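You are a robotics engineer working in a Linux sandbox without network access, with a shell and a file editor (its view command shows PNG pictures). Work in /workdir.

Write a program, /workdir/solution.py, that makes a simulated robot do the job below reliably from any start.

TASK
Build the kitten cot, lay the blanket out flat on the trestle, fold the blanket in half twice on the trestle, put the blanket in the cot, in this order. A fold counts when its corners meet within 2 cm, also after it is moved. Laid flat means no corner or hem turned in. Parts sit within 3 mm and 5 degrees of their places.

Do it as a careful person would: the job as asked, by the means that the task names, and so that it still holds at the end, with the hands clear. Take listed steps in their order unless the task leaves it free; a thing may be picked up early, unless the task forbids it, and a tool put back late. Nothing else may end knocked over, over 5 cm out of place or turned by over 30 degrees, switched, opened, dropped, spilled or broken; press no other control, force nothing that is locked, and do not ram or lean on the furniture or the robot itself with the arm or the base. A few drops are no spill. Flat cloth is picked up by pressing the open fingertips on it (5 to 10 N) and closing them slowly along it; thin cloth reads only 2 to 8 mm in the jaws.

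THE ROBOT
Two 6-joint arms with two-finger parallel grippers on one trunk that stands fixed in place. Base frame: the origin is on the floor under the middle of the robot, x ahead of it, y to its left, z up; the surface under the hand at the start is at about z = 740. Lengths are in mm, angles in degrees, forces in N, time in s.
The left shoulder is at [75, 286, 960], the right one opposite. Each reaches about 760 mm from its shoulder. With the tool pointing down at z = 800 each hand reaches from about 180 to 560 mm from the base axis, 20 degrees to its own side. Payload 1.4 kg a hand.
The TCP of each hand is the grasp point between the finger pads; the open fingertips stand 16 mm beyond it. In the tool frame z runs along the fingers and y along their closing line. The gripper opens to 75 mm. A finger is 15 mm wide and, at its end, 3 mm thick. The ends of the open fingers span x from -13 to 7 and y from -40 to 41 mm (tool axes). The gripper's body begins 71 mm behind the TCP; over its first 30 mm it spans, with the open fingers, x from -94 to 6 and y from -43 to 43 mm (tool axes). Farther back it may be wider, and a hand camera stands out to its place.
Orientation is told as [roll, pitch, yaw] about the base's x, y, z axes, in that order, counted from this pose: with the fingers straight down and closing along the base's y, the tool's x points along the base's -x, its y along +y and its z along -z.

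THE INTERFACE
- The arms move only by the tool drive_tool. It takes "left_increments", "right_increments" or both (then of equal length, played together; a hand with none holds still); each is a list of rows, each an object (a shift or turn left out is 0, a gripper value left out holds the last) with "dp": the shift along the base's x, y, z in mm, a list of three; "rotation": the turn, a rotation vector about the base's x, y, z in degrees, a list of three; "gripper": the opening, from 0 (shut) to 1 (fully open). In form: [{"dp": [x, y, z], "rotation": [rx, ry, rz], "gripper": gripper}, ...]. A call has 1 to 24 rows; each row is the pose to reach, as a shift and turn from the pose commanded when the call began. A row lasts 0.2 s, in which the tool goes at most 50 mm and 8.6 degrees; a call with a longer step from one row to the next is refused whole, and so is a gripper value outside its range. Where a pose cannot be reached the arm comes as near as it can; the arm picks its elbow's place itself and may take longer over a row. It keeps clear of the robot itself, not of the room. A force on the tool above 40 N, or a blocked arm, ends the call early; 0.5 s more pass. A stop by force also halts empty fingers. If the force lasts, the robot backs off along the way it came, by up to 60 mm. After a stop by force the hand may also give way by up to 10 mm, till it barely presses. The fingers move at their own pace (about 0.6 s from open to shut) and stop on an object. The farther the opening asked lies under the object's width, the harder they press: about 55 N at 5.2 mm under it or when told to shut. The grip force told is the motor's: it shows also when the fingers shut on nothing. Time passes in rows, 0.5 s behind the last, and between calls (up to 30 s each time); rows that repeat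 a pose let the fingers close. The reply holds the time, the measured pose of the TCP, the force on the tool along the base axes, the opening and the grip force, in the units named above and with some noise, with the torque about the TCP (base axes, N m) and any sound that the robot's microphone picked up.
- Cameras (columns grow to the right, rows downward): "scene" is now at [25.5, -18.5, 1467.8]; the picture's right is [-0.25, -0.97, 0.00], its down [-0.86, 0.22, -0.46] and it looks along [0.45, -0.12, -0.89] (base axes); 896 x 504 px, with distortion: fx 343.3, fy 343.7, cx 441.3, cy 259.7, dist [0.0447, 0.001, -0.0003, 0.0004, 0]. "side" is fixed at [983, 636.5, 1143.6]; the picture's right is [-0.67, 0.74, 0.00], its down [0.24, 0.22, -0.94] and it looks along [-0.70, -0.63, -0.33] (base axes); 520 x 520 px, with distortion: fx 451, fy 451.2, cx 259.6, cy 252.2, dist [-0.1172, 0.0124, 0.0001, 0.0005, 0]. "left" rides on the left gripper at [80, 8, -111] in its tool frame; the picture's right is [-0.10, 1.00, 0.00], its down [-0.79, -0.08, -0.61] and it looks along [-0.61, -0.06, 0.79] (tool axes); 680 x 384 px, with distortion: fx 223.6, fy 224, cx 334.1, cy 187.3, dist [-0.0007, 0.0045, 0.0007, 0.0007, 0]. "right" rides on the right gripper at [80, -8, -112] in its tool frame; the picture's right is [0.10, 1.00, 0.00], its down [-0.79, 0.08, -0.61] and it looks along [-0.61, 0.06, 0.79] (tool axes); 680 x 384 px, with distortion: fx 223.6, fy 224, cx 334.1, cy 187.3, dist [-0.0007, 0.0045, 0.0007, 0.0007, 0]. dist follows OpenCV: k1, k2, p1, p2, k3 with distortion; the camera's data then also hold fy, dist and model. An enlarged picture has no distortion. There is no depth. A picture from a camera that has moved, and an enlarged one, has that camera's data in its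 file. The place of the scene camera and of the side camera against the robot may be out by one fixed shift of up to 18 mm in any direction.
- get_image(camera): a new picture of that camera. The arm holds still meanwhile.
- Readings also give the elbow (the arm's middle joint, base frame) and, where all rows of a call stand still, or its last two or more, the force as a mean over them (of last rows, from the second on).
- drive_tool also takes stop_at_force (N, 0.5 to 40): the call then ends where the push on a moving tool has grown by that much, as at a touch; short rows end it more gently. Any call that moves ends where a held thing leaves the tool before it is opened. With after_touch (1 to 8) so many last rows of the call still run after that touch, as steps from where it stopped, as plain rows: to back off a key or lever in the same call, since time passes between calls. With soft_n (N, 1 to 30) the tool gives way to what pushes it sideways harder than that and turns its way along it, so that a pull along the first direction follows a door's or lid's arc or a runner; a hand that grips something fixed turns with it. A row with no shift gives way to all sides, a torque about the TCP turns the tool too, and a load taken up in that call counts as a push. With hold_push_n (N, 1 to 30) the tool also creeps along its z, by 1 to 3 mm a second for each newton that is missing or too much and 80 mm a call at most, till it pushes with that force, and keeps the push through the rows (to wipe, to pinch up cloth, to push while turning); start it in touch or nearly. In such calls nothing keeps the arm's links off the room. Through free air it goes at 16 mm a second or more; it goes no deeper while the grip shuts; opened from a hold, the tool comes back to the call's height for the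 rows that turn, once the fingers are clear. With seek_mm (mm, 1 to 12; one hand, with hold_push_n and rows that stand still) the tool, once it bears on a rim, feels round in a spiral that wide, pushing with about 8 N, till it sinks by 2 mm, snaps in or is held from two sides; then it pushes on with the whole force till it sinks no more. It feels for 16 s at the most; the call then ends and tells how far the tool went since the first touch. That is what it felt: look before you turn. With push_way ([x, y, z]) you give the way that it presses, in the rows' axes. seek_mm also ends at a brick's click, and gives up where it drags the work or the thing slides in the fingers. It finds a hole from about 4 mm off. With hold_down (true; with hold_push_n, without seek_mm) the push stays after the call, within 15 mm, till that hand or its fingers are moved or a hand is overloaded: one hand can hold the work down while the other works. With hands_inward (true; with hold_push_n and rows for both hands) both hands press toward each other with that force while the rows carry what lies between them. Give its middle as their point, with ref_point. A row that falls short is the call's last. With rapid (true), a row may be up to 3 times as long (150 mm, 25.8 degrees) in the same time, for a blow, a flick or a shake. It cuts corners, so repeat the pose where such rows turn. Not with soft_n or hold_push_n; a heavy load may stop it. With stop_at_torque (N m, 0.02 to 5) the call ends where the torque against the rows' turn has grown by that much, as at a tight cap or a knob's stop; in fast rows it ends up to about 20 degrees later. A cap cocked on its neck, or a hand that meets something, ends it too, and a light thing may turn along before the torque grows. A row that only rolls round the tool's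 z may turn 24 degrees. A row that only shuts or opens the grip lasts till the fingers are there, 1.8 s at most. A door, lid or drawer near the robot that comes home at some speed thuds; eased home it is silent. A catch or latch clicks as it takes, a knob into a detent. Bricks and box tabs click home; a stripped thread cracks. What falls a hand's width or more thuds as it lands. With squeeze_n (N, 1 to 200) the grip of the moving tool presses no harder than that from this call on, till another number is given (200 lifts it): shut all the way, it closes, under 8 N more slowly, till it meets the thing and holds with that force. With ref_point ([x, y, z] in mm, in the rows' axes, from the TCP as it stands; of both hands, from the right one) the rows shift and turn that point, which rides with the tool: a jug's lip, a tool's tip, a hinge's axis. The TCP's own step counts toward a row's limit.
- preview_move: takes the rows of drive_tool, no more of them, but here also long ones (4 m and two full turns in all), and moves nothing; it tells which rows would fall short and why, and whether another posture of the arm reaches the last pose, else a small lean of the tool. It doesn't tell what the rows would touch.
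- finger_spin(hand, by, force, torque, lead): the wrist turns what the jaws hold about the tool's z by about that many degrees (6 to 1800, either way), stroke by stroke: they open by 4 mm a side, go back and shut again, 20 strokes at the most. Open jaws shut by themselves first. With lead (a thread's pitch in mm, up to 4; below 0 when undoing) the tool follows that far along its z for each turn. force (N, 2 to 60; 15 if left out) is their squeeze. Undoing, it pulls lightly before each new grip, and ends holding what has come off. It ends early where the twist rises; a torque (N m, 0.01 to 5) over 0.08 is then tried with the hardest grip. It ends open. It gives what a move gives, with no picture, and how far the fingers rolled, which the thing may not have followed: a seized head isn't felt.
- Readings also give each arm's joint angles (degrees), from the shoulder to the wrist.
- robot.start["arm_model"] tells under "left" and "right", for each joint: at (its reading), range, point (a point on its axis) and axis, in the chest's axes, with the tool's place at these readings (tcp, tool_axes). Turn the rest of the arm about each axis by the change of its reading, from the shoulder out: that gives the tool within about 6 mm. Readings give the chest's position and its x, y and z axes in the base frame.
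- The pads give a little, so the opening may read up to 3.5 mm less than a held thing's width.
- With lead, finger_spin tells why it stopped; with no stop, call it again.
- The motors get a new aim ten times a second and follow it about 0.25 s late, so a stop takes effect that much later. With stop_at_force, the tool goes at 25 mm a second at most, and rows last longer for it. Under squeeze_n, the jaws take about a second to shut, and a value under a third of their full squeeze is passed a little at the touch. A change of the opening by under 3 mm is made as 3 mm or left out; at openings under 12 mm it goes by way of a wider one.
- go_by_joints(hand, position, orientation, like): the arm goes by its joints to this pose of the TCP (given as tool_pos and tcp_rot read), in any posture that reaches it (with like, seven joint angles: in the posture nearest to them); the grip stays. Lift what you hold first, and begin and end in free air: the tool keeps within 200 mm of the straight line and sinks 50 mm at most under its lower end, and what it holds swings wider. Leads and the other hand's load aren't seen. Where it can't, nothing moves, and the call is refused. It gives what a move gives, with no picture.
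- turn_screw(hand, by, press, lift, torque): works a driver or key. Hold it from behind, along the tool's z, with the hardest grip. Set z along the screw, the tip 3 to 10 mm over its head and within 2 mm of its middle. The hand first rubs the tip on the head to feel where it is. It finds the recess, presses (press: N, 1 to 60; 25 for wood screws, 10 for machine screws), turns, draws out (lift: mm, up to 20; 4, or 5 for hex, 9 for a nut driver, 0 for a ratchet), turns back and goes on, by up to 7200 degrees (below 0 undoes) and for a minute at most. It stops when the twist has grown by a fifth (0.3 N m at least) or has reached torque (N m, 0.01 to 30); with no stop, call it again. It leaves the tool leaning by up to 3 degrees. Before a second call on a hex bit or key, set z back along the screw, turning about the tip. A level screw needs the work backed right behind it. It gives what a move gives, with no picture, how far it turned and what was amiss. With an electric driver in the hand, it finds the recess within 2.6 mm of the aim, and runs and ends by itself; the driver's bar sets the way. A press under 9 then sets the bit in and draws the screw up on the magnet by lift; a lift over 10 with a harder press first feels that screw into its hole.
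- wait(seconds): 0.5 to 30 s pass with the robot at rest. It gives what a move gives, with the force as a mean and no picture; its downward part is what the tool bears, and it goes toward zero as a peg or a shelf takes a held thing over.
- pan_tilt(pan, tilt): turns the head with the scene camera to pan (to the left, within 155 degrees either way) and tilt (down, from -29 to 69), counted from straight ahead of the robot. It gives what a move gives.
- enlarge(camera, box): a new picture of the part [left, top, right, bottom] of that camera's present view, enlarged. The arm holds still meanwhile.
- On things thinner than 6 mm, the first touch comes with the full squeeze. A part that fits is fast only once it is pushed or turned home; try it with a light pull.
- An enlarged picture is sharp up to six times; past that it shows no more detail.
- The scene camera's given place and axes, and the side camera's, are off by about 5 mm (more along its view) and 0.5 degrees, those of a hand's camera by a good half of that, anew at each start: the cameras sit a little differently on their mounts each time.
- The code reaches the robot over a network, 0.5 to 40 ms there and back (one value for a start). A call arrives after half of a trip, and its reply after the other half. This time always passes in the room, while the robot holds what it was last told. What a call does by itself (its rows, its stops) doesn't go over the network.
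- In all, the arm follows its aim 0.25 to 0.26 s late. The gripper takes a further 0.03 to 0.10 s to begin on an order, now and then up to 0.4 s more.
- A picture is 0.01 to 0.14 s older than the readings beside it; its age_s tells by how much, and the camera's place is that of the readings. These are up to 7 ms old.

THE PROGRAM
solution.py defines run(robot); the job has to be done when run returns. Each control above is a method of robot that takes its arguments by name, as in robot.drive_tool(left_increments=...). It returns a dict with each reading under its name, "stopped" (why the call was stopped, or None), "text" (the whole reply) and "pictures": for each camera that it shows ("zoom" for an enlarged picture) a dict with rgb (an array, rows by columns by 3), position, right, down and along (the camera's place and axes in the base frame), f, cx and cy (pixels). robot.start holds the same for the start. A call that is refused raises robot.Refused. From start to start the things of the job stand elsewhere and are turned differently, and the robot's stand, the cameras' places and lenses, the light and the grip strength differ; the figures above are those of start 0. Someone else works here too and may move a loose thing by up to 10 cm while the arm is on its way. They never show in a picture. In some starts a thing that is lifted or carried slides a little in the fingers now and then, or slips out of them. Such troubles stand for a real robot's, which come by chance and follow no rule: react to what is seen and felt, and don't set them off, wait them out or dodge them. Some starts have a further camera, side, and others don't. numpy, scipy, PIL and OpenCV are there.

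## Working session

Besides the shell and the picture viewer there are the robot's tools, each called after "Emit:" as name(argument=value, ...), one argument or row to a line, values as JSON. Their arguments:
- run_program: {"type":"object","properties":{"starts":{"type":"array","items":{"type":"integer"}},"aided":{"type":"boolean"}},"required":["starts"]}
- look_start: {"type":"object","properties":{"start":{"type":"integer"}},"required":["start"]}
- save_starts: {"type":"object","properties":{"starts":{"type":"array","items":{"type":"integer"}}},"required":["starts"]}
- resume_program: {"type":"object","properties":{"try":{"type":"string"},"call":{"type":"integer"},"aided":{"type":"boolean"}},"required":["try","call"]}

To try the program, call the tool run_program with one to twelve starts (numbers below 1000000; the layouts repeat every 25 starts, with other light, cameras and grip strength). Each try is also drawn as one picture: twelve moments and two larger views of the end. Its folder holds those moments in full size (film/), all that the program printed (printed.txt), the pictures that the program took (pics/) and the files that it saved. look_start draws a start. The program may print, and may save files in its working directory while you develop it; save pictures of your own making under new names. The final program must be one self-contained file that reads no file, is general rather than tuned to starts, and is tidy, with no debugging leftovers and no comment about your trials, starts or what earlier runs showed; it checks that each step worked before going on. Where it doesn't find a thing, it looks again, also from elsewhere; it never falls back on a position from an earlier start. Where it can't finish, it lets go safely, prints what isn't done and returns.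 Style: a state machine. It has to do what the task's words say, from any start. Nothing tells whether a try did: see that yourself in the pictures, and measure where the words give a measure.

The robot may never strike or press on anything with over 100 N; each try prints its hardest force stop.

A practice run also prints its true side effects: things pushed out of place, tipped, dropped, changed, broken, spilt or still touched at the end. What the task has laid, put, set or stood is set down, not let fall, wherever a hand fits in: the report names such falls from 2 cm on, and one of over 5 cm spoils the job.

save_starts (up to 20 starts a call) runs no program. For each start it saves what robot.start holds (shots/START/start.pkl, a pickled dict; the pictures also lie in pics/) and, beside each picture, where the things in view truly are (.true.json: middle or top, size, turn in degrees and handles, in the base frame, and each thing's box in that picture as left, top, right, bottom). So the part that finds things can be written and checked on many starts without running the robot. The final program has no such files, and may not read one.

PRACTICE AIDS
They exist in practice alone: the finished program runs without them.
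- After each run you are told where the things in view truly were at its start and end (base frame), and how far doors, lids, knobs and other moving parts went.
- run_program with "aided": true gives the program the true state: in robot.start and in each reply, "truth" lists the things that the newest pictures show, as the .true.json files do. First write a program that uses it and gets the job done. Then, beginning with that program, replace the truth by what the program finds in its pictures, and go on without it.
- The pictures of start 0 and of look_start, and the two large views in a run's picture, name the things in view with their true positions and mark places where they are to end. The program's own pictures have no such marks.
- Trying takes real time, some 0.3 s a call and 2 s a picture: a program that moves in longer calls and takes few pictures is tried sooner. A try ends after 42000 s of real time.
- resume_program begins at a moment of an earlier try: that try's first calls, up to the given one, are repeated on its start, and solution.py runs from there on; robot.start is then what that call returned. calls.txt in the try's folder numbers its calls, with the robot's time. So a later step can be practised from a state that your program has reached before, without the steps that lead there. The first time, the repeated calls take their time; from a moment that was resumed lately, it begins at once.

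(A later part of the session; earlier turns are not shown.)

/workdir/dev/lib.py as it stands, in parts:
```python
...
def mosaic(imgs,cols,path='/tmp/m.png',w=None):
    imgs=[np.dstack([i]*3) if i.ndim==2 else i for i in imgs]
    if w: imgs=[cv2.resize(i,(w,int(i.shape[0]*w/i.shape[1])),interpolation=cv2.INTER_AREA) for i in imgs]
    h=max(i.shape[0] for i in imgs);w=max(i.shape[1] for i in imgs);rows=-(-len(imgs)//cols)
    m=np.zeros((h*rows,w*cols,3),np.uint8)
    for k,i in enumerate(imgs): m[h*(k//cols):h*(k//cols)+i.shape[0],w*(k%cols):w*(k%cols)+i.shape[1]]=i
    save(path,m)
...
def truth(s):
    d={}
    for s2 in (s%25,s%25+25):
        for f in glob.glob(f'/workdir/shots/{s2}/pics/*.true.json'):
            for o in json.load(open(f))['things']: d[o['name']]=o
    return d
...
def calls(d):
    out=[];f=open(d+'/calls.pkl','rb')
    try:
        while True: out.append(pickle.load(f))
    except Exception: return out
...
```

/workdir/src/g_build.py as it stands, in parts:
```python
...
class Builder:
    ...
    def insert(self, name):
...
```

```bash
cd /workdir && cat src/f_reach.py dev/lib.py dev/l1.sh dev/cl.sh
```

```text
# ---------------------------------------------------------------- choosing the hand's attitude along a path

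def attitudes(twists, sways, nods):
    """Turns of the tool about the vertical, about its closing line and across that line."""
    angles = block(twists, sways, nods)
    return angles, Rotation.from_euler("ZXY", angles[:, [0, 2, 1]], True).as_matrix() @ DOWN


def pinching(nod):
    return attitudes(np.arange(-50, 51, 10), np.arange(-55, 56, 5), (nod - 4, nod, nod + 4))


FREE = attitudes(np.arange(-90, 91, 15), *[(-110, -95, -80, -65, -50, -36, -24, -12, 0, 12, 24, 36, 50, 65, 80, 95, 110)] * 2)


class Station:
    """A point on a fingertip path.

    closing is the heading of the jaws' closing line and nod how far the fingers should point that way;
    care weighs leaving that attitude: by twisting, by swaying about the closing line and by nodding.
    Where the point can't be reached, it may give by so many mm toward the middle of the arm's range.
    """

    def __init__(self, point, closing, nod=0.0, care=(0.2, 0.2, 0.2), choices=FREE, opening=0.0, margin=12.0,
                 back=0.0, give=240):
        self.point, self.closing, self.nod, self.care = np.asarray(point, float), closing, nod, care
        self.choices, self.opening, self.margin, self.back, self.give = choices, opening, margin, back, give

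    def options(self, rig, hand, boxes, flip, other=None):
        """The tool poses that may serve, with their postures and costs; other is the other arm's posture."""
        angles, turns = self.choices
        turns = turn(EZ, self.closing - 90) @ turns
        easier = unit(at_height(ARM_BASE[hand] + 300 * EX, min(self.point[2], 1100)) - self.point)
        for give in range(0, self.give + 1, 15):
            poses = frame(turns @ turn(EZ, 180 * flip), self.point + give * easier - turns @ (TIP + self.back * EY))
            joints, slack = rig.solve(hand, poses)
            costs = (((angles - (0, 0, self.nod)) * self.care / 20) ** 2).sum(1) + (np.maximum(14 - slack, 0) / 8) ** 2
            order = np.argsort(costs)
            order = order[slack[order] > 4][:600]
            balls = arm_balls(hand, joints[order], self.opening)
            room = np.minimum(clearance(balls, boxes), clearance(arm_balls(hand, joints[order], fingers=False), TABLE_TOP))
            if other is not None:
                room = np.minimum(room, between(balls, arm_balls(OTHER[hand], other, self.opening)) - 8)
            room = np.minimum(room, 3 * (apply(poses[order], [(-96, 0, -45)])[:, 0, 2] - TABLE_Z - 10))
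            costs[order] += (np.maximum(self.margin + 20 - room, 0) / 14) ** 2 + give / 3
            order = order[room > self.margin][:250]
            if len(order):
                break
        if give or not len(order): trace("gave", hand, flip, self.point, give, len(room), len(order), quiet=True)
        return poses[order], joints[order], costs[order]


def plan_path(rig, hand, stations, boxes, flip, start=None, others=None):
    """The best tool poses for a row of stations and their cost, or (None, inf).

    flip turns the hand by half a turn; others are the other arm's postures at these stations.
    """
    layers = []
    totals, before = np.zeros(1), None if start is None else start[None]
    for index, station in enumerate(stations):
        poses, joints, costs = station.options(rig, hand, boxes, flip, None if others is None else others[index])
        if not len(poses):
            return None, np.inf
        steps = np.zeros((1, len(poses))) if before is None else (((joints - before[:, None]) / 50) ** 2).sum(-1)
        layers.append((poses, np.argmin(totals[:, None] + steps, 0)))
        totals, before = (totals[:, None] + steps).min(0) + costs, joints
    path, best = [], np.argmin(totals)
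    for poses, back in reversed(layers):
        path.insert(0, poses[best])
        best = back[best]
    return np.array(path), totals.min()


def plan_paths(rig, stations, boxes, flips=None, crowded=False):
    """Paths for one hand or for two that keep clear of each other: ({hand: poses}, {hand: flip}, cost).

    With flips given, the hands already hold something and go on from where they are.
    With crowded, a hand that has no stations can't make way.
    """
    def options(hand, others=None):
        return [plan_path(rig, hand, stations[hand], boxes, flip, rig.posture(hand) if flips else None, others) + (flip,)
                for flip in ([flips[hand]] if flips else (0, 1))]

    def summary(plans):
        return ({hand: plan[0] for hand, plan in plans.items()}, {hand: plan[2] for hand, plan in plans.items()},
                sum(plan[1] for plan in plans.values()))

    alone = {}
    for hand in stations:
        still = None if OTHER[hand] in stations or not crowded else [rig.posture(OTHER[hand])] * len(stations[hand])
        alone[hand] = min(options(hand, still), key=lambda plan: plan[1])
        if alone[hand][0] is None:
            return summary(alone)
    postures = {hand: solve_arm(hand, plan[0])[0] for hand, plan in alone.items()}
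    if len(alone) == 1 or between(*(arm_balls(hand, postures[hand], 60) for hand in HANDS)).min() > 25:
        return summary(alone)
    return min((summary({**alone, hand: min(options(hand, postures[OTHER[hand]]), key=lambda plan: plan[1])})
                for hand in HANDS), key=lambda plan: plan[2])
import glob,json,os,sys,pickle,time
for _f in sorted(glob.glob('/workdir/src/*.py')):
    exec(compile(open(_f).read(),_f,'exec'))
from PIL import Image
np.set_printoptions(precision=1,suppress=True,linewidth=170)
def load(path):
    d=json.load(open(path[:-4]+'.json')); d['rgb']=np.array(Image.open(path).convert('RGB'))
    p=Picture(d); p.path=path; return p
def save(path,img): Image.fromarray(np.asarray(img).astype(np.uint8)).save(path)
def mosaic(imgs,cols,path='/tmp/m.png',w=None):
    imgs=[np.dstack([i]*3) if i.ndim==2 else i for i in imgs]
    if w: imgs=[cv2.resize(i,(w,int(i.shape[0]*w/i.shape[1])),interpolation=cv2.INTER_AREA) for i in imgs]
    h=max(i.shape[0] for i in imgs);w=max(i.shape[1] for i in imgs);rows=-(-len(imgs)//cols)
    m=np.zeros((h*rows,w*cols,3),np.uint8)
    for k,i in enumerate(imgs): m[h*(k//cols):h*(k//cols)+i.shape[0],w*(k%cols):w*(k%cols)+i.shape[1]]=i
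    save(path,m)
def label(img,t,at=(4,14)):
    cv2.putText(img,str(t),at,0,0.5,(0,0,0),3);cv2.putText(img,str(t),at,0,0.5,(255,255,0),1);return img
def truth(s):
    d={}
    for s2 in (s%25,s%25+25):
        for f in glob.glob(f'/workdir/shots/{s2}/pics/*.true.json'):
            for o in json.load(open(f))['things']: d[o['name']]=o
    return d
import re
def start_no(): return int(re.search(r'start(\d+)',os.getcwd()).group(1))
def log(*a):
    with open('log.txt','a') as f: print(*a,file=f)
class Spy:
    """dev wrapper: logs every call and keeps truth"""
    def __init__(s,robot):
        s._r=robot; s.start=robot.start; s.Refused=robot.Refused; s.T={o['name']:o for o in robot.start.get('truth',[])}; s.n=0; s.t0=time.time()
        s.f=open('calls.pkl','wb'); SPY[0]=s; s.t=0; pickle.dump(robot.start,open('start.pkl','wb')); open('src.txt','w').write(''.join(open(f).read() for f in sorted(glob.glob('/workdir/src/*.py'))))
    def __getattr__(s,name):
        def call(**k):
            r=getattr(s._r,name)(**k); s.n+=1; s.t=r.get('t',s.t)
            s.T.update({o['name']:o for o in r.get('truth',[])})
            pickle.dump((s.n,name,k,{a:b for a,b in r.items() if a!='pictures'},time.time()-s.t0),s.f); s.f.flush()
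            extra=[l for l in r['text'].split('\n') if not re.match(r'(t:|left_|right_|chest|head pan|taken|\S+ joints allow|[\d.]+ times)',l)]
            if extra or r['stopped']: log('   #',s.n,name,r.get('t'),extra)
            return r
        return call
def box(c,size,yaw=0):
    return np.array([np.array(c)+turn(EZ,yaw)@(np.array(s)*size/2) for s in itertools.product((-1,1),repeat=3)])
def calls(d):
    out=[];f=open(d+'/calls.pkl','rb')
    try:
        while True: out.append(pickle.load(f))
    except Exception: return out
def pic(d):
    p=Picture.__new__(Picture); p.__dict__=dict(d); p.rgb=p.rgb.astype(np.float32); return p
def draw(p,parts,pose,img=None,col=(255,255,0),covers=()):
    img=u8(p) if img is None else img
    for u in outline(p,parts,pose,covers)[1]: cv2.circle(img,tuple((u*16).astype(int)),12,col,-1,cv2.LINE_AA,4)
    return img

def u8(p): return np.clip(p.rgb,0,255).astype(np.uint8)
SPY=[None]; _k=[0]
def fmt(x):
    if isinstance(x,(float,np.floating)): return f'{x:.2f}'
    return str(x)
def trace(*a,show=None,img=None,outline=None,hands=(),board=None,pose=None,keep=None,quiet=False,grips=None):
    s=SPY[0]
    if quiet: return
    if s is None: print(*map(fmt,a)); return
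    tag=''
    if keep is not None and KEEP[0]:
        pk=lambda p: {**p.__dict__,'rgb':u8(p)}
        pickle.dump(([pk(p) for p in keep[0]],*keep[1:],dict(s.T)),open(f'k{s.n:03d}.pkl','wb'))
    if board and s.T:
        if pose is None: s.get_image(camera='scene')
        if board in s.T:
            o=s.T[board]; c=s.T['kitten cot'] if 'kitten cot' in s.T else s.T['cot']; C=frame(turn(EZ,c['yaw']),at_height(c.get('centre',c.get('top')),740)); mid=(0,0,o['size'][2]/2)
            t=apply(inverse(C),o['centre'])
            if pose is None: a+=('TRUE',t-apply(SEATS[board],mid),wrap(o['yaw']-c['yaw']),o['tilt'])
            else: a+=('ERR',apply(pose,mid)-t,wrap(heading(pose[:3,0])-o['yaw']+c['yaw']))
    if outline is not None:
        img=show_outline(outline,s.T); pickle.dump((s.n,outline.points,s.T.get('blanket')),open(f'o{s.n:03d}.pkl','wb'))
    if grips:
        rig,nips=grips; ims=[cv2.resize(np.asarray(s.enlarge(camera=h,box=[250,130,430,270])['pictures']['zoom']['rgb']).astype(np.uint8),(360,280)) for h in nips]; img=np.concatenate(ims,1)
        if 'blanket' in s.T:
            C=np.array(s.T['blanket']['own_corners'])
            for h,n in nips.items():
                d=C-tip(rig.pose(h)); d=d[np.argsort(norm(d))]; d=d[norm(d)<max(norm(d[0])+1,70)]; a+=('CORNER',(d@turn(EZ,n.closing+180*(n.back<0))).astype(int).tolist())
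    if hands and VERBOSE[0]:
        ims=[np.asarray(s.get_image(camera=h)['pictures'][h]['rgb']).astype(np.uint8) for h in hands if h in s.start['pictures']]
        ims=[cv2.resize(i[120:384,190:490],(575,506),interpolation=cv2.INTER_CUBIC) if i.shape[0]==384 else cv2.resize(i,(506,506)) if i.shape[0]==520 else cv2.resize(i[:,150:750],(600,506)) for i in ims]
        img=np.concatenate(ims,1)
    if (outline is not None or hands) and 'blanket' in s.T: a=a+('TRUE',np.array(s.T['blanket']['own_corners']).astype(int).tolist(),s.T['blanket'].get('lies_open'))
    if show is not None or img is not None:
        _k[0]+=1; tag=f'd{_k[0]:03d}_{a[0]}.jpg'.replace(' ','_'); Image.fromarray(draw(*show) if img is None else img).save(tag,quality=88)
    log(f'[{s.n} t={s.t} r={time.time()-s.t0:.0f}]',*map(fmt,a),tag)
def show_outline(o,T=None,marks=()):
    p=o.picture; im=u8(p)
    for u in p.pixels(o.points[::2]): cv2.circle(im,tuple((u*16).astype(int)),10,(255,255,0),-1,cv2.LINE_AA,4)
    for t in o.tips():
        u=p.pixels(t.point); cv2.circle(im,tuple(u.astype(int)),5,(0,255,255),1); label(im,f'{t.score:.2f}',tuple(p.pixels(t.point-22*toward(t.inward)).astype(int)-(14,-4)))
    if T is not None and 'blanket' in T:
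        for i,c in enumerate(T['blanket']['own_corners']):
            u=p.pixels(c).astype(int); cv2.drawMarker(im,tuple(u),(255,255,255),cv2.MARKER_CROSS,12,1); cv2.putText(im,str(i),tuple(u+(5,-5)),0,0.7,(255,255,255),2)
    for m in marks: cv2.drawMarker(im,tuple(p.pixels(m).astype(int)),(0,0,255),cv2.MARKER_TILTED_CROSS,10,2)
    return im

VERBOSE=[True]; KEEP=[False]
import traceback
def guard(f):
    def run(robot):
        try: f(Spy(robot))
        except Exception as e:
            tb=traceback.extract_tb(e.__traceback__); log('EXC',repr(e)[:300],[(t.name,t.lineno) for t in tb[1:]])
    return run
class Ideal:
    """offline robot: goes exactly where told"""
    class Refused(Exception): pass
    def __init__(s,pan=-4):
        s.P={h:rest_pose(h,2) for h in HANDS}; s.G={h:75. for h in HANDS}; s.t=0; s.rows=[]
        a=turn(EZ,pan)@turn(EY,55)
        s.start=s.r(); s.start['pictures']={'scene':dict(rgb=np.zeros((504,896,3)),position=[27,-3,1468],right=-a[:,1],down=-a[:,2],along=a[:,0],f=343,cx=448,cy=252)}
        for h in HANDS:
            R=s.P[h][:3,:3]; sd=SIDE[h]; s.start['pictures'][h]=dict(rgb=np.zeros((384,680,3)),position=apply(s.P[h],(80,8*sd,-111)),right=R@[-.1*sd,1,0],down=R@[-.79,-.08*sd,-.61],along=R@[-.61,-.06*sd,.79],f=224,cx=340,cy=192)
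    def r(s):
        d={'stopped':None,'t':s.t,'text':''}
        for h in HANDS:
            d[h+'_tool_pos']=s.P[h][:3,3].copy(); d[h+'_tcp_rot']=Rotation.from_matrix(s.P[h][:3,:3]@DOWN).as_euler('xyz',True); d[h+'_finger_gap']=max(s.G[h],8); d[h+'_contact_force']=[0,0,0]
        return d
    def drive_tool(s,**k):
        for h in HANDS:
            if h+'_increments' in k:
                rows=k[h+'_increments']; P=s.P[h]; n=len(rows)
                for row in rows:
                    s.P[h]=frame(turn(row.get('rotation',[0,0,0]))@P[:3,:3],P[:3,3]+row['dp']); s.G[h]=row.get('gripper',s.G[h]/75)*75; s.rows.append((h,s.P[h]))
        s.t+=0.2*n+0.5
        return s.r()
def offline(s):
    L=pickle.load(open('/workdir/dev/layouts.pkl','rb'))[s]
    g=Rig(Ideal(heading(L['table'][:3,0])-4)); sc=Scene(g)
    sc.table,sc.table_size,sc.cot,sc.rack,sc.leaflet=L['table'],np.array([740.,1380]),L['cot'],L['rack'],L['leaflet']
    sc.boards={n:sc.rack@RACK_SLOT[n] for n in BOARDS}; sc.expect_blanket(truth(s)['blanket']['corners'])
    return g,sc
def sub(f,a,b):
    f='/workdir/src/'+[x for x in os.listdir('/workdir/src') if x.startswith(f)][0]; s=open(f).read(); assert s.count(a)==1,(f,s.count(a),a); open(f,'w').write(s.replace(a,b))
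def prepared(robot):
    """dev: survey, cached per start number"""
    g=Rig(robot); sc=Scene(g); f=f'/workdir/dev/cache/{start_no()}.pkl'
    if os.path.exists(f):
        d=pickle.load(open(f,'rb')); sc.__dict__.update(d['scene']); g.gains,g.correction=d['gains'],d['correction']
        for h in HANDS: g.calibration[h]=Calibration(h,d['cal'][h]); g.goal[h]=g.pose(h)
        g.reading=robot.pan_tilt(pan=d['pan'],tilt=55); sc.rest(which=2); g.look()
    else:
        sc.survey(); pan=[c[2]['pan'] for c in calls('.') if c[1]=='pan_tilt'][-1]
        pickle.dump(dict(scene={k:v for k,v in sc.__dict__.items() if k!='rig'},gains=g.gains,correction=g.correction,cal={h:g.calibration[h].values for h in HANDS},pan=pan),open(f,'wb'))
    return g,sc
def cut(f,a,b,new):
    f='/workdir/src/'+[x for x in os.listdir('/workdir/src') if x.startswith(f)][0]; s=open(f).read(); i=s.index(a); j=s.index(b,i) if b else len(s); open(f,'w').write(s[:i]+new+s[j:])

class Replay:
    """feeds a recorded try back to the program"""
    class Refused(Exception): pass
    def __init__(s,d,start):
        s.C=calls(d); s.files=sorted(f for f in glob.glob(d+'/pics/*.png') if not os.path.basename(f).startswith('000')); s.n=0; s.T={}
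        s.files.sort(key=lambda f:int(os.path.basename(f).split('_')[0]))
        f=d+'/start.pkl'
        s.start=pickle.load(open(f if os.path.exists(f) else f'/workdir/shots/{start}/start.pkl','rb'))
    def __getattr__(s,name):
        def call(**k):
            if s.n>=len(s.C): raise EOFError
            c=s.C[s.n]; s.n+=1; assert c[1]==name,(s.n,c[1],name)
            r=dict(c[3]); s.T.update({o['name']:o for o in r.get('truth',[])})
            if name in ('enlarge','get_image'):
                f=s.files.pop(0); d=json.load(open(f[:-4]+'.json')); d['rgb']=np.array(Image.open(f).convert('RGB'))
                r['pictures']={'zoom' if name=='enlarge' else k['camera']:d}
            return r
        return call
def checkpoint(g,*objs):
    r=g.robot; g.robot=None; rd=g.reading; g.reading={a:b for a,b in rd.items() if a!='pictures'}
    pickle.dump((g,)+objs,open(f'cp{r.n}.pkl','wb')); g.robot=r; log('checkpoint',r.n)
def restore(robot,path):
    o=pickle.load(open(path,'rb')); o[0].robot=robot; robot.start['pictures']={'scene':0,'left':0,'right':0,**pickle.load(open(os.path.dirname(path)+'/start.pkl','rb'))['pictures']}; return o

def why(e): log('TROUBLE',str(e)[:150],[(t.name,t.lineno) for t in traceback.extract_tb(e.__traceback__)[1:]])

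VARY={}; _rng=np.random.default_rng(os.getpid())
def vary():
    for k,v in VARY.items(): P[k]=v[_rng.integers(len(v))]
#!/bin/sh
# usage: l1.sh run start [width]
grep -v "] hand \|calibration \|postures\|] cot \[\|] leaflet \[\|] rack \[" /workdir/runs/$1_start$2/log.txt | sed 's/np.float64//g; s/array//g; s/ d0*\([0-9]*\)_[a-z_0-9]*.jpg/ d\1/; s/, /,/g; s/  */ /g; s/\[ /[/g; s/ \]/]/g; s/^\[\([0-9]*\) t=\([0-9]*\)[0-9.]* r=[0-9]*\]/\1 \2s/' | cut -c1-${3:-200}
#!/bin/sh
# summary per start
for d in /workdir/runs/$1_*; do echo -n "${d##*start}: "; awk '/\] drag/{printf "D "} /\] fetch/{printf "| F%s ", substr($6,1,1)} /\] meeting/{printf "M "} /\] state/{printf "s"} /\] seat/{printf " seat %.1f/%.1f ", $5,$6} /\] blanket/{printf "b%d ", $5*100} /\] pinched/{printf "P "} /\] taut/{printf "T%d ", $6} /\] laid/{printf "LAY "} /^FLAT|^STATE|^FOLD/{printf "%s ", $0} /EXC|TROUBLE/{gsub(/the commanded pose is now the measured one|a move was stopped: |\(the readings.*stop\)|\x27/,""); gsub(/, /,","); printf "<%s> ", substr($0,1,170)} END{print ""}' $d/log.txt; done
```

```bash
cd /workdir && sh dev/l1.sh 021 1 330; ls runs/021_start1/*.jpg; cat dev/pics.py
```

```text
BEGIN Sun Jan 3 12:50:10 2027
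1 0s blanket 0.28 TRUE [[283,-221,759],[274,-249,748],[289,-221,748],[283,-220,743]] 0.28 d1
STATE [206 260 201 285] [[0,6,19],[-8,-21,8],[6,6,8],[0,7,3]] max 31
7 251s stroke 3 [317.4 -171.9 752.2] [2.2 -15.5 -0.1] TRUE [[286,-236,760],[280,-264,748],[293,-235,748],[287,-235,743]] 0.28 d2
10 256s blanket 0.28 TRUE [[283,-236,758],[280,-263,748],[293,-235,748],[287,-235,743]] 0.28 d3
FOLD stroke [207 258 201 288] [[-2,6,18],[-5,-20,8],[7,7,8],[1,7,3]] max 30
13 266s pressed [(([1.5,-3.8,13.8]),([0.4,-0.4,-0.9])),(([2.4,-1.1, 8.4]),([-0.1, 0.2,-1.]))] 
16 275s pinched [44,16,8,0.5,0,12,5] [('l',6.4,([-11, -2, 34])),('r',5.4,([6,-8,36]))] CORNER [[-5,-1,17],[-10,-17,3],[-11,0,-19],[-17,3,-24]] CORNER [[83,119,1]] d4
18 279s hanging TRUE [[302,-104,1042],[314,-120,1032],[294,-237,755],[287,-237,750]] 0.21 d5
23 290s laid [([306,-223, 768]),([461,-228, 762])] TRUE [[312,-224,787],[322,-241,774],[301,-268,753],[295,-268,748]] 0.26 d6
26 296s blanket 0.27 TRUE [[262,-237,764],[283,-270,761],[297,-268,750],[291,-269,745]] 0.27 d7
FOLD move2 [223 253 192 270] [[-21,24,24],[0,-9,21],[13,-7,10],[7,-8,5]] max 46
28 302s pressed [(([1.5,-0.6, 7.2]),([0.2, 0.1,-1.]))] 
30 306s pinched [44,16,8,0.5,0,12,5] [('r',6.4,([-10, -7, 41]))] CORNER [[-8,-5,4],[-9,-8,13],[-11,6,27],[-5,34,24]] d8
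32 311s hanging TRUE [[360,-104,1086],[379,-127,1090],[397,-130,1082],[400,-125,1076]] 0.09 d9
39 328s laid [([20, 531,1051]),([321,-238, 770])] TRUE [[295,-215,799],[312,-238,799],[322,-248,784],[320,-247,776]] 0.24 d10
42 334s blanket 0.26 TRUE [[267,-234,746],[284,-263,753],[305,-262,749],[308,-258,743]] 0.25 d11
FOLD move1 [203 270 225 239] [[-24,20,6],[-7,-8,13],[14,-7,9],[17,-3,3]] max 47
 # 44 drive_tool 338.2 ['stops so far: 1,the hardest at 40 N','stopped in row 3 (right hand): the force on the tool passed its limit at 40 N (the readings are from after the stop); the commanded pose is now the measured one']
 # 45 go_by_joints 338.9 ['stops so far: 1,the hardest at 40 N']
45 338s stand left True ((0.0),(0.0)) 
 # 46 go_by_joints 339.6 ['stops so far: 1,the hardest at 40 N']
46 339s stand right True ((0.22360679774997896),(0.0)) 
TROUBLE stopped in row 3 (right hand): the force on the tool passed its limit at 40 N (the readings are from after the stop); the commanded pose is now the me [('move1',97),('take',43),('pinch',101),('stay',157),('move',153),('play',115),('_send',138)]
 # 47 drive_tool 345.6 ['stops so far: 1,the hardest at 40 N']
 # 48 drive_tool 349.8 ['stops so far: 1,the hardest at 40 N']
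49 349s blanket 0.26 TRUE [[268,-235,746],[287,-264,749],[307,-261,749],[311,-258,743]] 0.25 d12
FOLD move1 [206 267 223 242] [[-25,19,6],[-6,-9,9],[13,-6,9],[17,-3,3]] max 48
END Sun Jan 3 12:55:30 2027
runs/021_start1/d001_blanket.jpg
runs/021_start1/d002_stroke.jpg
runs/021_start1/d003_blanket.jpg
runs/021_start1/d004_pinched.jpg
runs/021_start1/d005_hanging.jpg
runs/021_start1/d006_laid.jpg
runs/021_start1/d007_blanket.jpg
runs/021_start1/d008_pinched.jpg
runs/021_start1/d009_hanging.jpg
runs/021_start1/d010_laid.jpg
runs/021_start1/d011_blanket.jpg
runs/021_start1/d012_blanket.jpg
# usage: pics.py run starts kinds cols width [first last]
import sys; sys.path.insert(0,'/workdir/dev')
from lib import *
run,starts,kinds,cols,w=sys.argv[1:6]; fs=[]
for s in starts.split(','):
    f=sorted(x for k in kinds.split(',') for x in glob.glob(f'/workdir/runs/{run}_start{s}/d*_{k}.jpg'))
    fs+=f[slice(*[int(x) if x!='-' else None for x in sys.argv[6:8]])] if len(sys.argv)>6 else f
w=int(w); ims=[]
for f in fs:
    i=np.array(Image.open(f)); k=min(w/i.shape[1],w*.5625/i.shape[0]); ims.append(label(cv2.resize(i,None,fx=k,fy=k,interpolation=cv2.INTER_AREA),f.split('start')[1][:-4]))
mosaic(ims,int(cols))
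```

View /workdir/runs/021_start1/film.png

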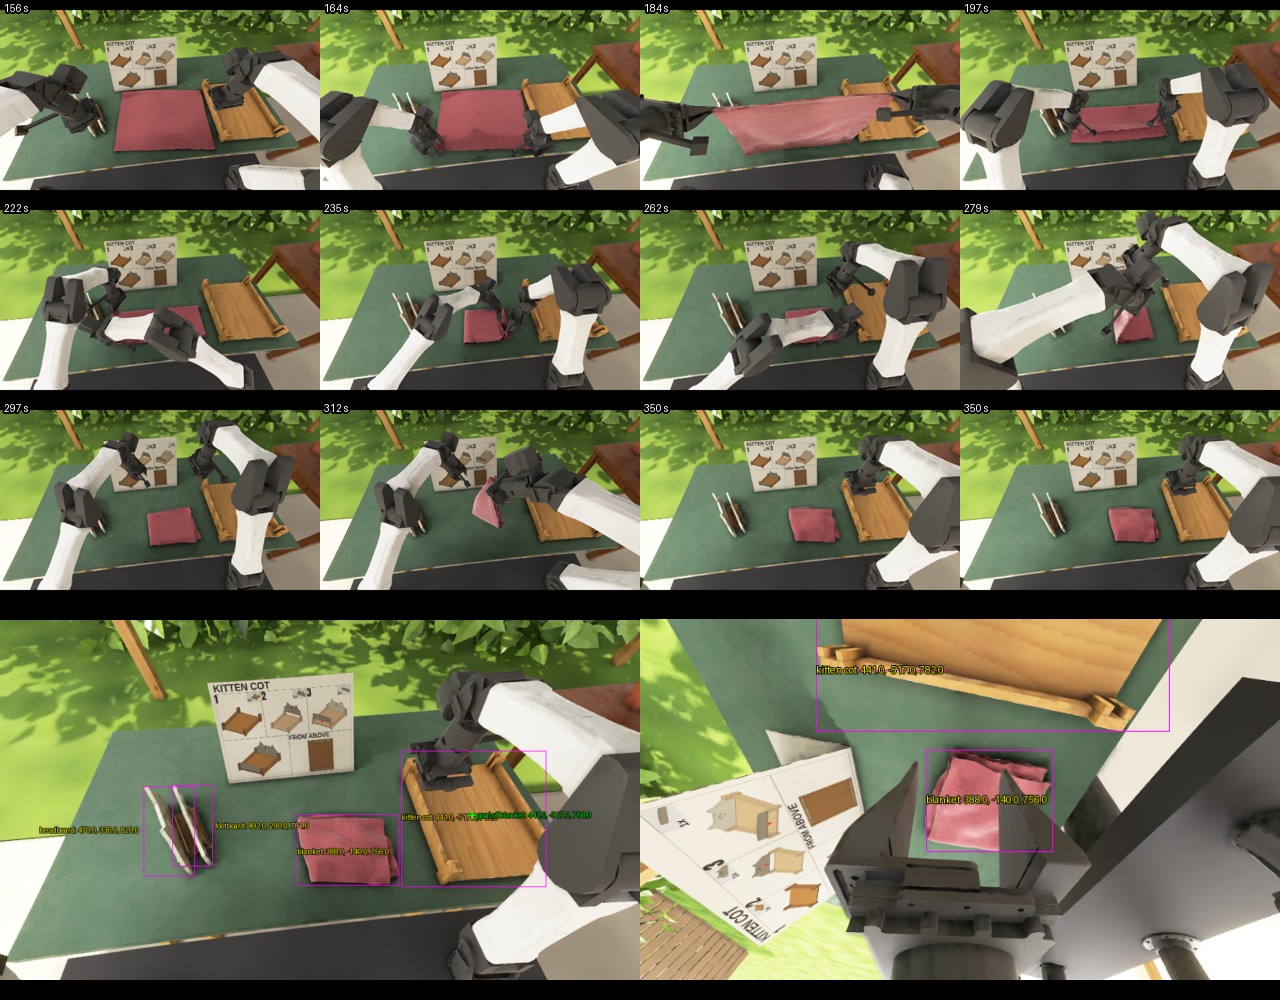

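```bash
cd /workdir && python3 dev/pics.py 021 1 blanket,stroke,pinched,hanging,laid 3 620
```

```text
(no output)
```

View /tmp/m.png

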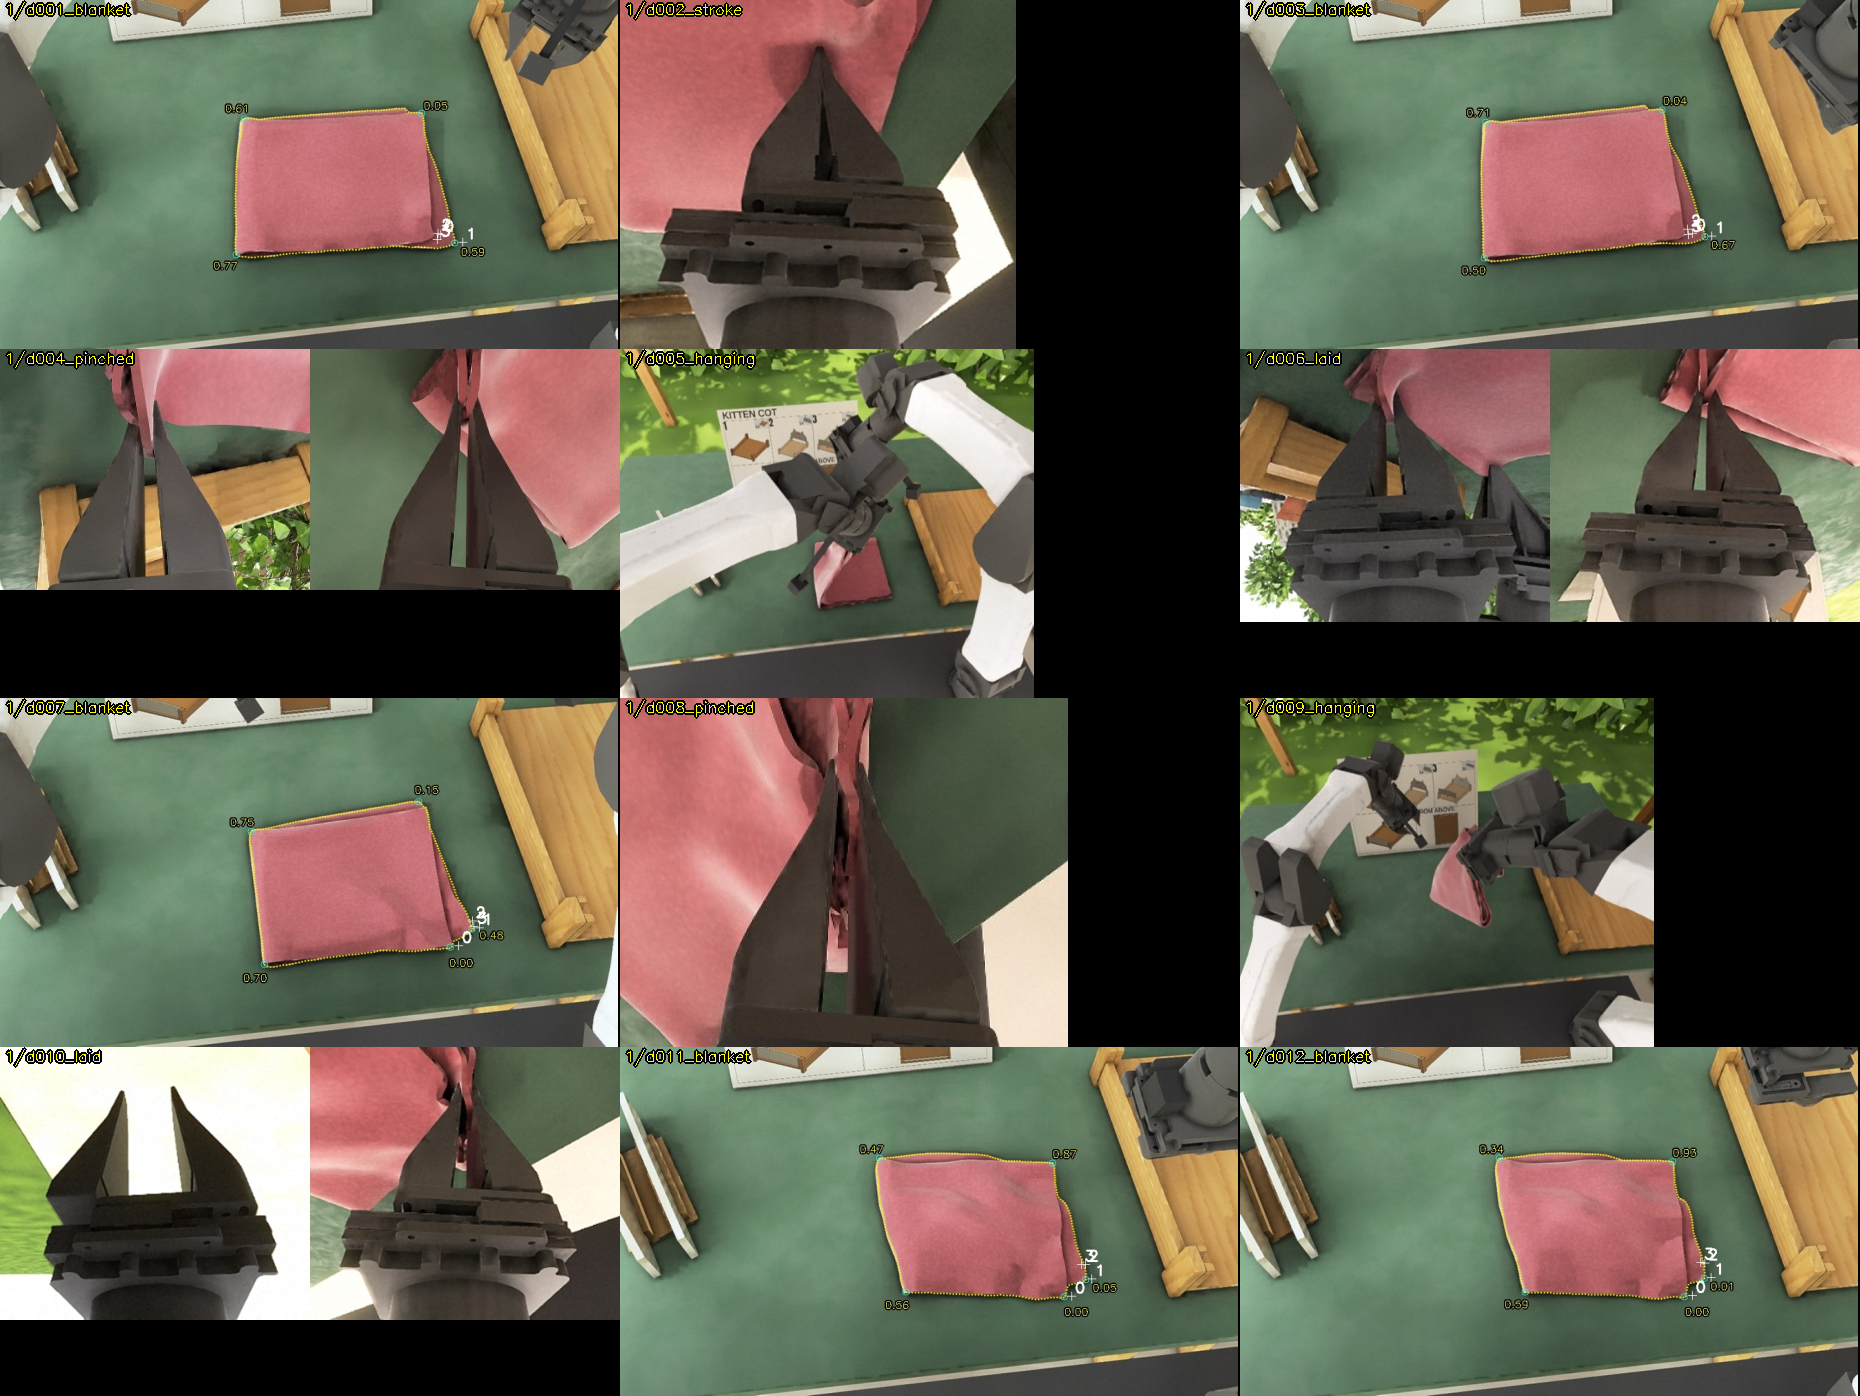

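```bash
cd /workdir && sh dev/l1.sh 019 1 300; sh dev/l1.sh 020 13 300 | tail -32; python3 -c "import mujoco" ; which gcc g++ cc; python3 -c "import numba"
```

```text
BEGIN Sun Jan 3 12:04:06 2027
1 0s blanket 1.02 TRUE [[625,150,743],[264,178,750],[220,-325,752],[607,-363,743]] 0.99 d1
STATE [391 514 395 514] []
4 164s pressed [(([0.3,0.4,1.5]),([0. ,-0.3,-0.9])),(([-0.6, 0.2, 0.5]),([0., 0.,-1.]))] 
7 172s pinched [44,16,8,0.5,0,12,5] [('r',2.6,([-12, -2, 45])),('l',2.9,([-11, 8, 42]))] CORNER [[-12,-21,16]] CORNER [[5,-12,10]] d2
10 179s taut 543.65 492.40 
14 185s hanging [([261, 190,1156]),([256,-297,1154])] TRUE [[236,207,795],[247,177,1163],[241,-323,1165],[251,-307,779]] 0.08 d3
19 192s blanket 1.23 TRUE [[310,204,747],[608,167,877],[607,-327,882],[296,-310,757]] 0.83 d4
24 199s laid [(([330,194,756]),([1,-3, 0]),([0.1, 0.4,-0.9])),(([317,-286, 754]),([2, 2,-1]),([-0. ,-0.3,-1.]))] TRUE [[302,204,744],[325,176,763],[335,-307,769],[295,-309,756]] 0.52 d5
27 204s blanket 0.53 TRUE [[299,210,745],[299,206,751],[299,-307,758],[292,-305,753]] 0.51 d6
FOLD1 [201 522 200 524] [(1,0,[0,-4,6]),(3,2,[-7,2,-5])]
checkpoint 27
30 213s pressed [(([-1. ,-1.4, 5.4]),([0.4, 0.4,-0.9])),(([-0.1,-0.9, 2.3]),([-0.1,-0.1,-1.]))] 
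33 222s pinched [44,16,8,0.5,0,12,5] [('r',5.1,([-8, 3,35])),('l',7.0,([5,10,36]))] CORNER [[4,-4,2],[3,-6,9]] CORNER [[111,-102,1]] d7
37 227s hanging 73.38 TRUE [[324,116,965],[325,114,973],[297,-215,759],[290,-215,753]] 0.34 d8
38 227s blanket 0.33 TRUE [[324,116,965],[325,114,973],[297,-215,759],[290,-215,753]] 0.34 d9
43 235s laid [(([465,-192, 764]),([-4, 0,-1]),([0.2,-0.5,-0.8])),(([314,-189, 767]),([7,1,1]),([-0.2, 0.4,-0.9]))] TRUE [[322,-199,769],[324,-202,775],[293,-222,752],[287,-221,744]] 0.25 d10
46 241s blanket 0.28 TRUE [[283,-221,759],[274,-249,748],[289,-221,748],[283,-220,743]] 0.28 d11
FOLD2 [206 261 201 285] [(1,0,[-9,-28,-11]),(2,0,[6,0,-11]),(2,1,[15,28,0]),(3,0,[0,1,-16]),(3,1,[9,29,-5]),(3,2,[-6,1,-5])]
checkpoint 46
END Sun Jan 3 12:10:37 2027
BEGIN Sun Jan 3 12:21:36 2027
1 0s blanket 0.95 TRUE [[250,244,744],[581,235,743],[592,-280,743],[245,-265,758]] 0.91 d1
STATE [365 515 361 510] []
3 178s pressed [(([0.9,0.3,0.4]),([-0.2, 0.3,-0.9])),(([1.5,0.9,0.4]),([-0.1,-0.1,-1.]))] 
6 186s pinched [44,16,8,0.5,0,12,5] [('r',6.5,([-12, -2, 45])),('l',2.5,([-9, 8,42]))] CORNER [[-8,-21,14]] CORNER [[8,-18,23]] d2
8 192s taut 499.61 471.47 
12 198s hanging [([241, 233,1154]),([248,-235,1155])] TRUE [[222,206,1163],[226,255,824],[262,-259,806],[234,-257,1161]] 0.12 d3
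17 205s blanket 1.06 TRUE [[592,201,881],[327,242,743],[333,-270,743],[595,-248,881]] 0.75 d4
22 212s laid [(([339,232,756]),([2,-3, 0]),([-0.,-0.,-1.])),(([349,-240, 754]),([0, 4,-1]),([-0., 0.,-1.]))] TRUE [[332,204,771],[317,242,743],[333,-270,743],[356,-258,773]] 0.47 d5
25 216s blanket 0.51 TRUE [[308,228,747],[319,243,743],[335,-270,743],[319,-269,757]] 0.48 d6
FOLD1 [206 521 182 521] [(1,0,[11,15,-4]),(3,2,[-16,1,14])]
checkpoint 25
28 226s pressed [(([3.5,3.8,7.9]),([0.3, 0.4,-0.9])),(([0.3,-0.3, 2.1]),([0. ,-0.1,-1.]))] 
31 235s pinched [44,16,8,0.5,0,12,5] [('r',7.4,([-4, 7,39])),('l',4.3,([0, 7,36]))] CORNER [[13,0,-7],[15,-17,0]] CORNER [[92,-67,-4]] d7
 # 32 drive_tool 238.4 ['right hand out of reach,approached as far as the arm can: row 7 (row 7: the arm would meet the other arm; short by 6.0 mm and 2.0 degrees)']
35 241s hanging 23.63 TRUE [[339,73,949],[354,80,941],[335,-227,743],[318,-219,759]] 0.31 d8
36 241s blanket 0.24 TRUE [[339,73,949],[354,80,941],[335,-227,743],[318,-219,759]] 0.31 d9
41 249s laid [(([440,-200, 766]),([-3, 0, 0]),([0.1,-0.8,-0.6])),(([340,-195, 763]),([3, 1,-2]),([0., 0.,-1.]))] TRUE [[337,-194,776],[348,-203,762],[331,-262,743],[313,-254,758]] 0.28 d10
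44 256s blanket 0.30 TRUE [[283,-242,753],[310,-224,769],[333,-265,743],[313,-258,751]] 0.29 d11
FOLD2 [251 260 197 277] [(1,0,[27,18,16]),(2,0,[50,-23,-10]),(2,1,[23,-41,-26]),(3,0,[30,-16,-2]),(3,1,[3,-34,-18]),(3,2,[-20,7,8])]
checkpoint 44
END Sun Jan 3 12:28:11 2027which: no gcc in (/usr/local/sbin:/usr/local/bin:/usr/sbin:/usr/bin:/sbin:/bin)
which: no g++ in (/usr/local/sbin:/usr/local/bin:/usr/sbin:/usr/bin:/sbin:/bin)
which: no cc in (/usr/local/sbin:/usr/local/bin:/usr/sbin:/usr/bin:/sbin:/bin)
Traceback (most recent call last):
  File "<string>", line 1, in <module>
    import numba
ModuleNotFoundError: No module named 'numba'
```

```bash
cd /workdir && python3 - <<'E'
import sys; sys.path.insert(0,'dev')
from lib import *
T=truth(1)
for k,v in T.items(): print(k,json.dumps(v)[:700])
C=calls('runs/021_start1')
for o in C[0][3]['truth']:
    if 'blanket' in o['name']: print(o)
E
cat src/c_room.py
```

```text
headboard {"name": "headboard", "centre": [470.0, 336.0, 820.0], "size": [268.0, 9.0, 149.0], "yaw": 25.0, "tilt": 0, "foot_top_z": [746.0, 895.0], "box": [230, 142, 333, 277]}
footboard {"name": "footboard", "centre": [492.0, 290.0, 781.0], "size": [268.0, 9.0, 70.0], "yaw": 25.0, "tilt": 0, "foot_top_z": [746.0, 816.0], "box": [208, 158, 303, 255]}
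blanket {"name": "blanket", "centre": [458.0, -65.0, 763.0], "corners": [[443.0, -225.0, 758.0], [606.0, -39.0, 776.0], [488.0, 44.0, 743.0], [281.0, -94.0, 755.0]], "top_z": 803.0, "own_corners": [[430.0, 16.0, 743.0], [577.0, 16.0, 752.0], [407.0, -172.0, 749.0], [282.0, -104.0, 743.0]], "lies_open": 0.25, "box": [-22, 142, 174, 274]}
trestle {"name": "trestle", "top": [580.0, -50.0, 740.0], "size": [1380.0, 740.0], "yaw": -90.0}
cot {"name": "cot", "top": [435.0, -470.0, 768.0], "size": [266.0, 328.0], "yaw": -90.0}
board rack {"name": "board rack", "centre": [481.0, 313.0, 753.0], "size": [160.0, 94.0, 26.0], "yaw": 25.0, "tilt": 0, "foot_top_z": [740.0, 766.0], "box": [267, 158, 325, 220]}
kitten cot {"name": "kitten cot", "centre": [435.0, -470.0, 782.0], "size": [298.0, 376.0, 85.0], "yaw": -90.0, "tilt": 0, "foot_top_z": [740.0, 825.0], "box": [-23, 239, 58, 316]}
{'name': 'blanket', 'centre': [378.0, -111.0, 752.0], 'corners': [[461.0, -247.0, 762.0], [483.0, 9.0, 748.0], [286.0, 26.0, 758.0], [274.0, -249.0, 748.0]], 'top_z': 773.0, 'own_corners': [[283.0, -221.0, 759.0], [274.0, -249.0, 748.0], [289.0, -221.0, 748.0], [283.0, -220.0, 743.0]], 'lies_open': 0.28}


# ---------------------------------------------------------------- clearances

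class Boxes:
    """A set of obstacles, each given as a pose and the points that it spans there."""

    def __init__(self, items):
        self.items = list(items)

    def __add__(self, other):
        return Boxes(self.items + other.items)

    def distance(self, points):
        nearest = np.full(np.shape(points)[:-1], 1e3)
        for pose, corners in self.items:
            low, high = corners.min(0), corners.max(0)
            beyond = np.abs(apply(inverse(pose), points) - (low + high) / 2) - (high - low) / 2
            nearest = np.minimum(nearest, norm(np.maximum(beyond, 0)) + np.minimum(beyond.max(-1), 0))
        return nearest

    def solids(self):
        return [apply(pose, corners) for pose, corners in self.items]


BEAM = block((-100, 160), (-402, 402), (840, 900))
BODY = Boxes((np.eye(4), part) for part in (block((-100, 170), (-412, 412), (830, 910)),
                                            block((-90, 0), (-45, 45), (0, 1600)),
                                            block((-90, 80), (-80, 100), (1430, 1600))))
TABLE_TOP = Boxes([(np.eye(4), block((-2000, 2000), (-2000, 2000), (0, TABLE_Z)))])
FINGER_BALLS = np.array([(0, 2, 11, 5), (-5, 3, -2, 8), (-5, 6, -24, 11), (-28, 5, -20, 9),
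                         (-8, 11, -48, 14), (-45, 11, -46, 14), (-82, 11, -52, 14)], float)
HAND_BALLS = np.array([(-15, 25, -78, 22), (-15, -25, -78, 22), (-73, 25, -80, 25), (-73, -25, -80, 25),
                       (-44, 0, -115, 34), (-50, 0, -166, 44), (86, 0, -120, 22), (40, 0, -120, 12)], float)
LINK_BALLS = np.array([(0, 0.25, 0, 36), (0, 0.45, 0, 36), (0, 0.65, 0, 38), (0, 0.83, 0, 43), (1, 0, 0, 48),
                       (1, 0.14, 30, 48), (1, 0.28, 48, 52), (1, 0.47, 35, 40), (1, 0.65, 22, 33),
                       (1, 0.82, 11, 33), (2, 0, 0, 45), (2, 0.85, 45, 34)])


def hand_balls(gap):
    return np.concatenate([HAND_BALLS] + [(FINGER_BALLS + (0, gap / 2, 0, 0)) * (1, s, 1, 1) for s in (-1, 1)])


def arm_balls(hand, joints, gap=75.0, load=(), fingers=True):
    """Centres and radii of balls that cover the arm, its hand and a load (balls in the tool's frame)."""
    points, pose = arm_points(hand, joints)
    local = np.r_[hand_balls(gap) if fingers else HAND_BALLS, np.reshape(load, (-1, 4))]
    link, share = LINK_BALLS[:, 0].astype(int), LINK_BALLS[:, 1:2]
    spans = np.diff(points, axis=-2)[..., link, :]
    crooks = np.cross(unit(spans), about(2, np.radians(joints[..., :1]))[..., 1])
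    centres = points[..., link, :] + share * spans + LINK_BALLS[:, 2:3] * crooks
    return np.concatenate([centres, apply(pose, local[:, :3])], -2), np.r_[LINK_BALLS[:, 3], local[:, 3]]


def clearance(balls, boxes):
    return (boxes.distance(balls[0]) - balls[1]).min(-1)


def between(first, second):
    """The least distance between two sets of balls."""
    distances = norm(first[0][..., :, None, :] - second[0][..., None, :, :])
    return (distances - first[1][:, None] - second[1]).min((-1, -2))


def sight(eye, points, balls):
    """For each point, by how much the line of sight to it passes the balls."""
    rays, centres = unit(points - eye), balls[0] - eye
    along = np.clip(rays @ np.swapaxes(centres, -1, -2), 40, norm(points - eye)[..., None])
    return (norm(centres[..., None, :, :] - along[..., None] * rays[..., None, :]) - balls[1]).min(-1)


def shade(picture, balls, grow=0.0):
    """The pixels that balls hide."""
    mask = np.zeros(picture.size[::-1], np.uint8)
    ahead = (balls[0] - picture.eye) @ picture.pose[:3, 2] > balls[1] + grow + 10
    for centre, radius in zip(balls[0][ahead], balls[1][ahead]):
        ray = unit(centre - picture.eye)
        across = unit(np.cross(ray, picture.pose[:3, 0] + 0.01))
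        rim = Rotation.from_rotvec(np.outer(np.arange(12) * np.pi / 6, ray)).apply(across * (radius + grow))
        cv2.fillConvexPoly(mask, hull_of(picture, centre + rim)[1].astype(np.int32), 1)
    return mask.view(bool)
```

```bash
cd /workdir && ls runs/019_start1/pics | head -60 | tr '\n' ' '; ls runs/018_start0/*.jpg | head -30 | tr '\n' ' '; python3 - <<'E'
import sys; sys.path.insert(0,'dev')
from lib import *
fs=sorted(glob.glob('runs/018_start0/d*_blanket.jpg'))[:2]+sorted(glob.glob('runs/019_start1/d*_blanket.jpg'))[2:4]
ims=[np.array(Image.open(f)) for f in fs]
mosaic(ims,2)
E
```

```text
099_zoom.json 099_zoom.png 100_zoom.json 100_zoom.png 107_zoom.json 107_zoom.png 108_zoom.json 108_zoom.png 115_side.json 115_side.png 116_scene.json 116_scene.png 119_zoom.json 119_zoom.png 120_scene.json 120_scene.png 121_zoom.json 121_zoom.png 125_left.json 125_left.png 126_right.json 126_right.png 130_zoom.json 130_zoom.png 136_zoom.json 136_zoom.png 137_zoom.json 137_zoom.png 140_side.json 140_side.png 141_scene.json 141_scene.png 142_zoom.json 142_zoom.png 146_left.json 146_left.png 147_right.json 147_right.png 151_zoom.json 151_zoom.png runs/018_start0/d001_blanket.jpg runs/018_start0/d002_pinched.jpg runs/018_start0/d003_blanket.jpg runs/018_start0/d004_pinched.jpg runs/018_start0/d005_blanket.jpg runs/018_start0/d006_pinched.jpg runs/018_start0/d007_blanket.jpg runs/018_start0/d008_pinched.jpg runs/018_start0/d009_blanket.jpg runs/018_start0/d010_pinched.jpg runs/018_start0/d011_blanket.jpg runs/018_start0/d012_pinched.jpg runs/018_start0/d013_blanket.jpg runs/018_start0/d014_pinched.jpg runs/018_start0/d015_laid.jpg runs/018_start0/d016_blanket.jpg runs/018_start0/d017_pinched.jpg runs/018_start0/d018_laid.jpg runs/018_start0/d019_blanket.jpg runs/018_start0/d020_blanket.jpg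 runs/018_start0/d021_blanket.jpg runs/018_start0/d022_pinched.jpg runs/018_start0/d023_pinched.jpg 
```

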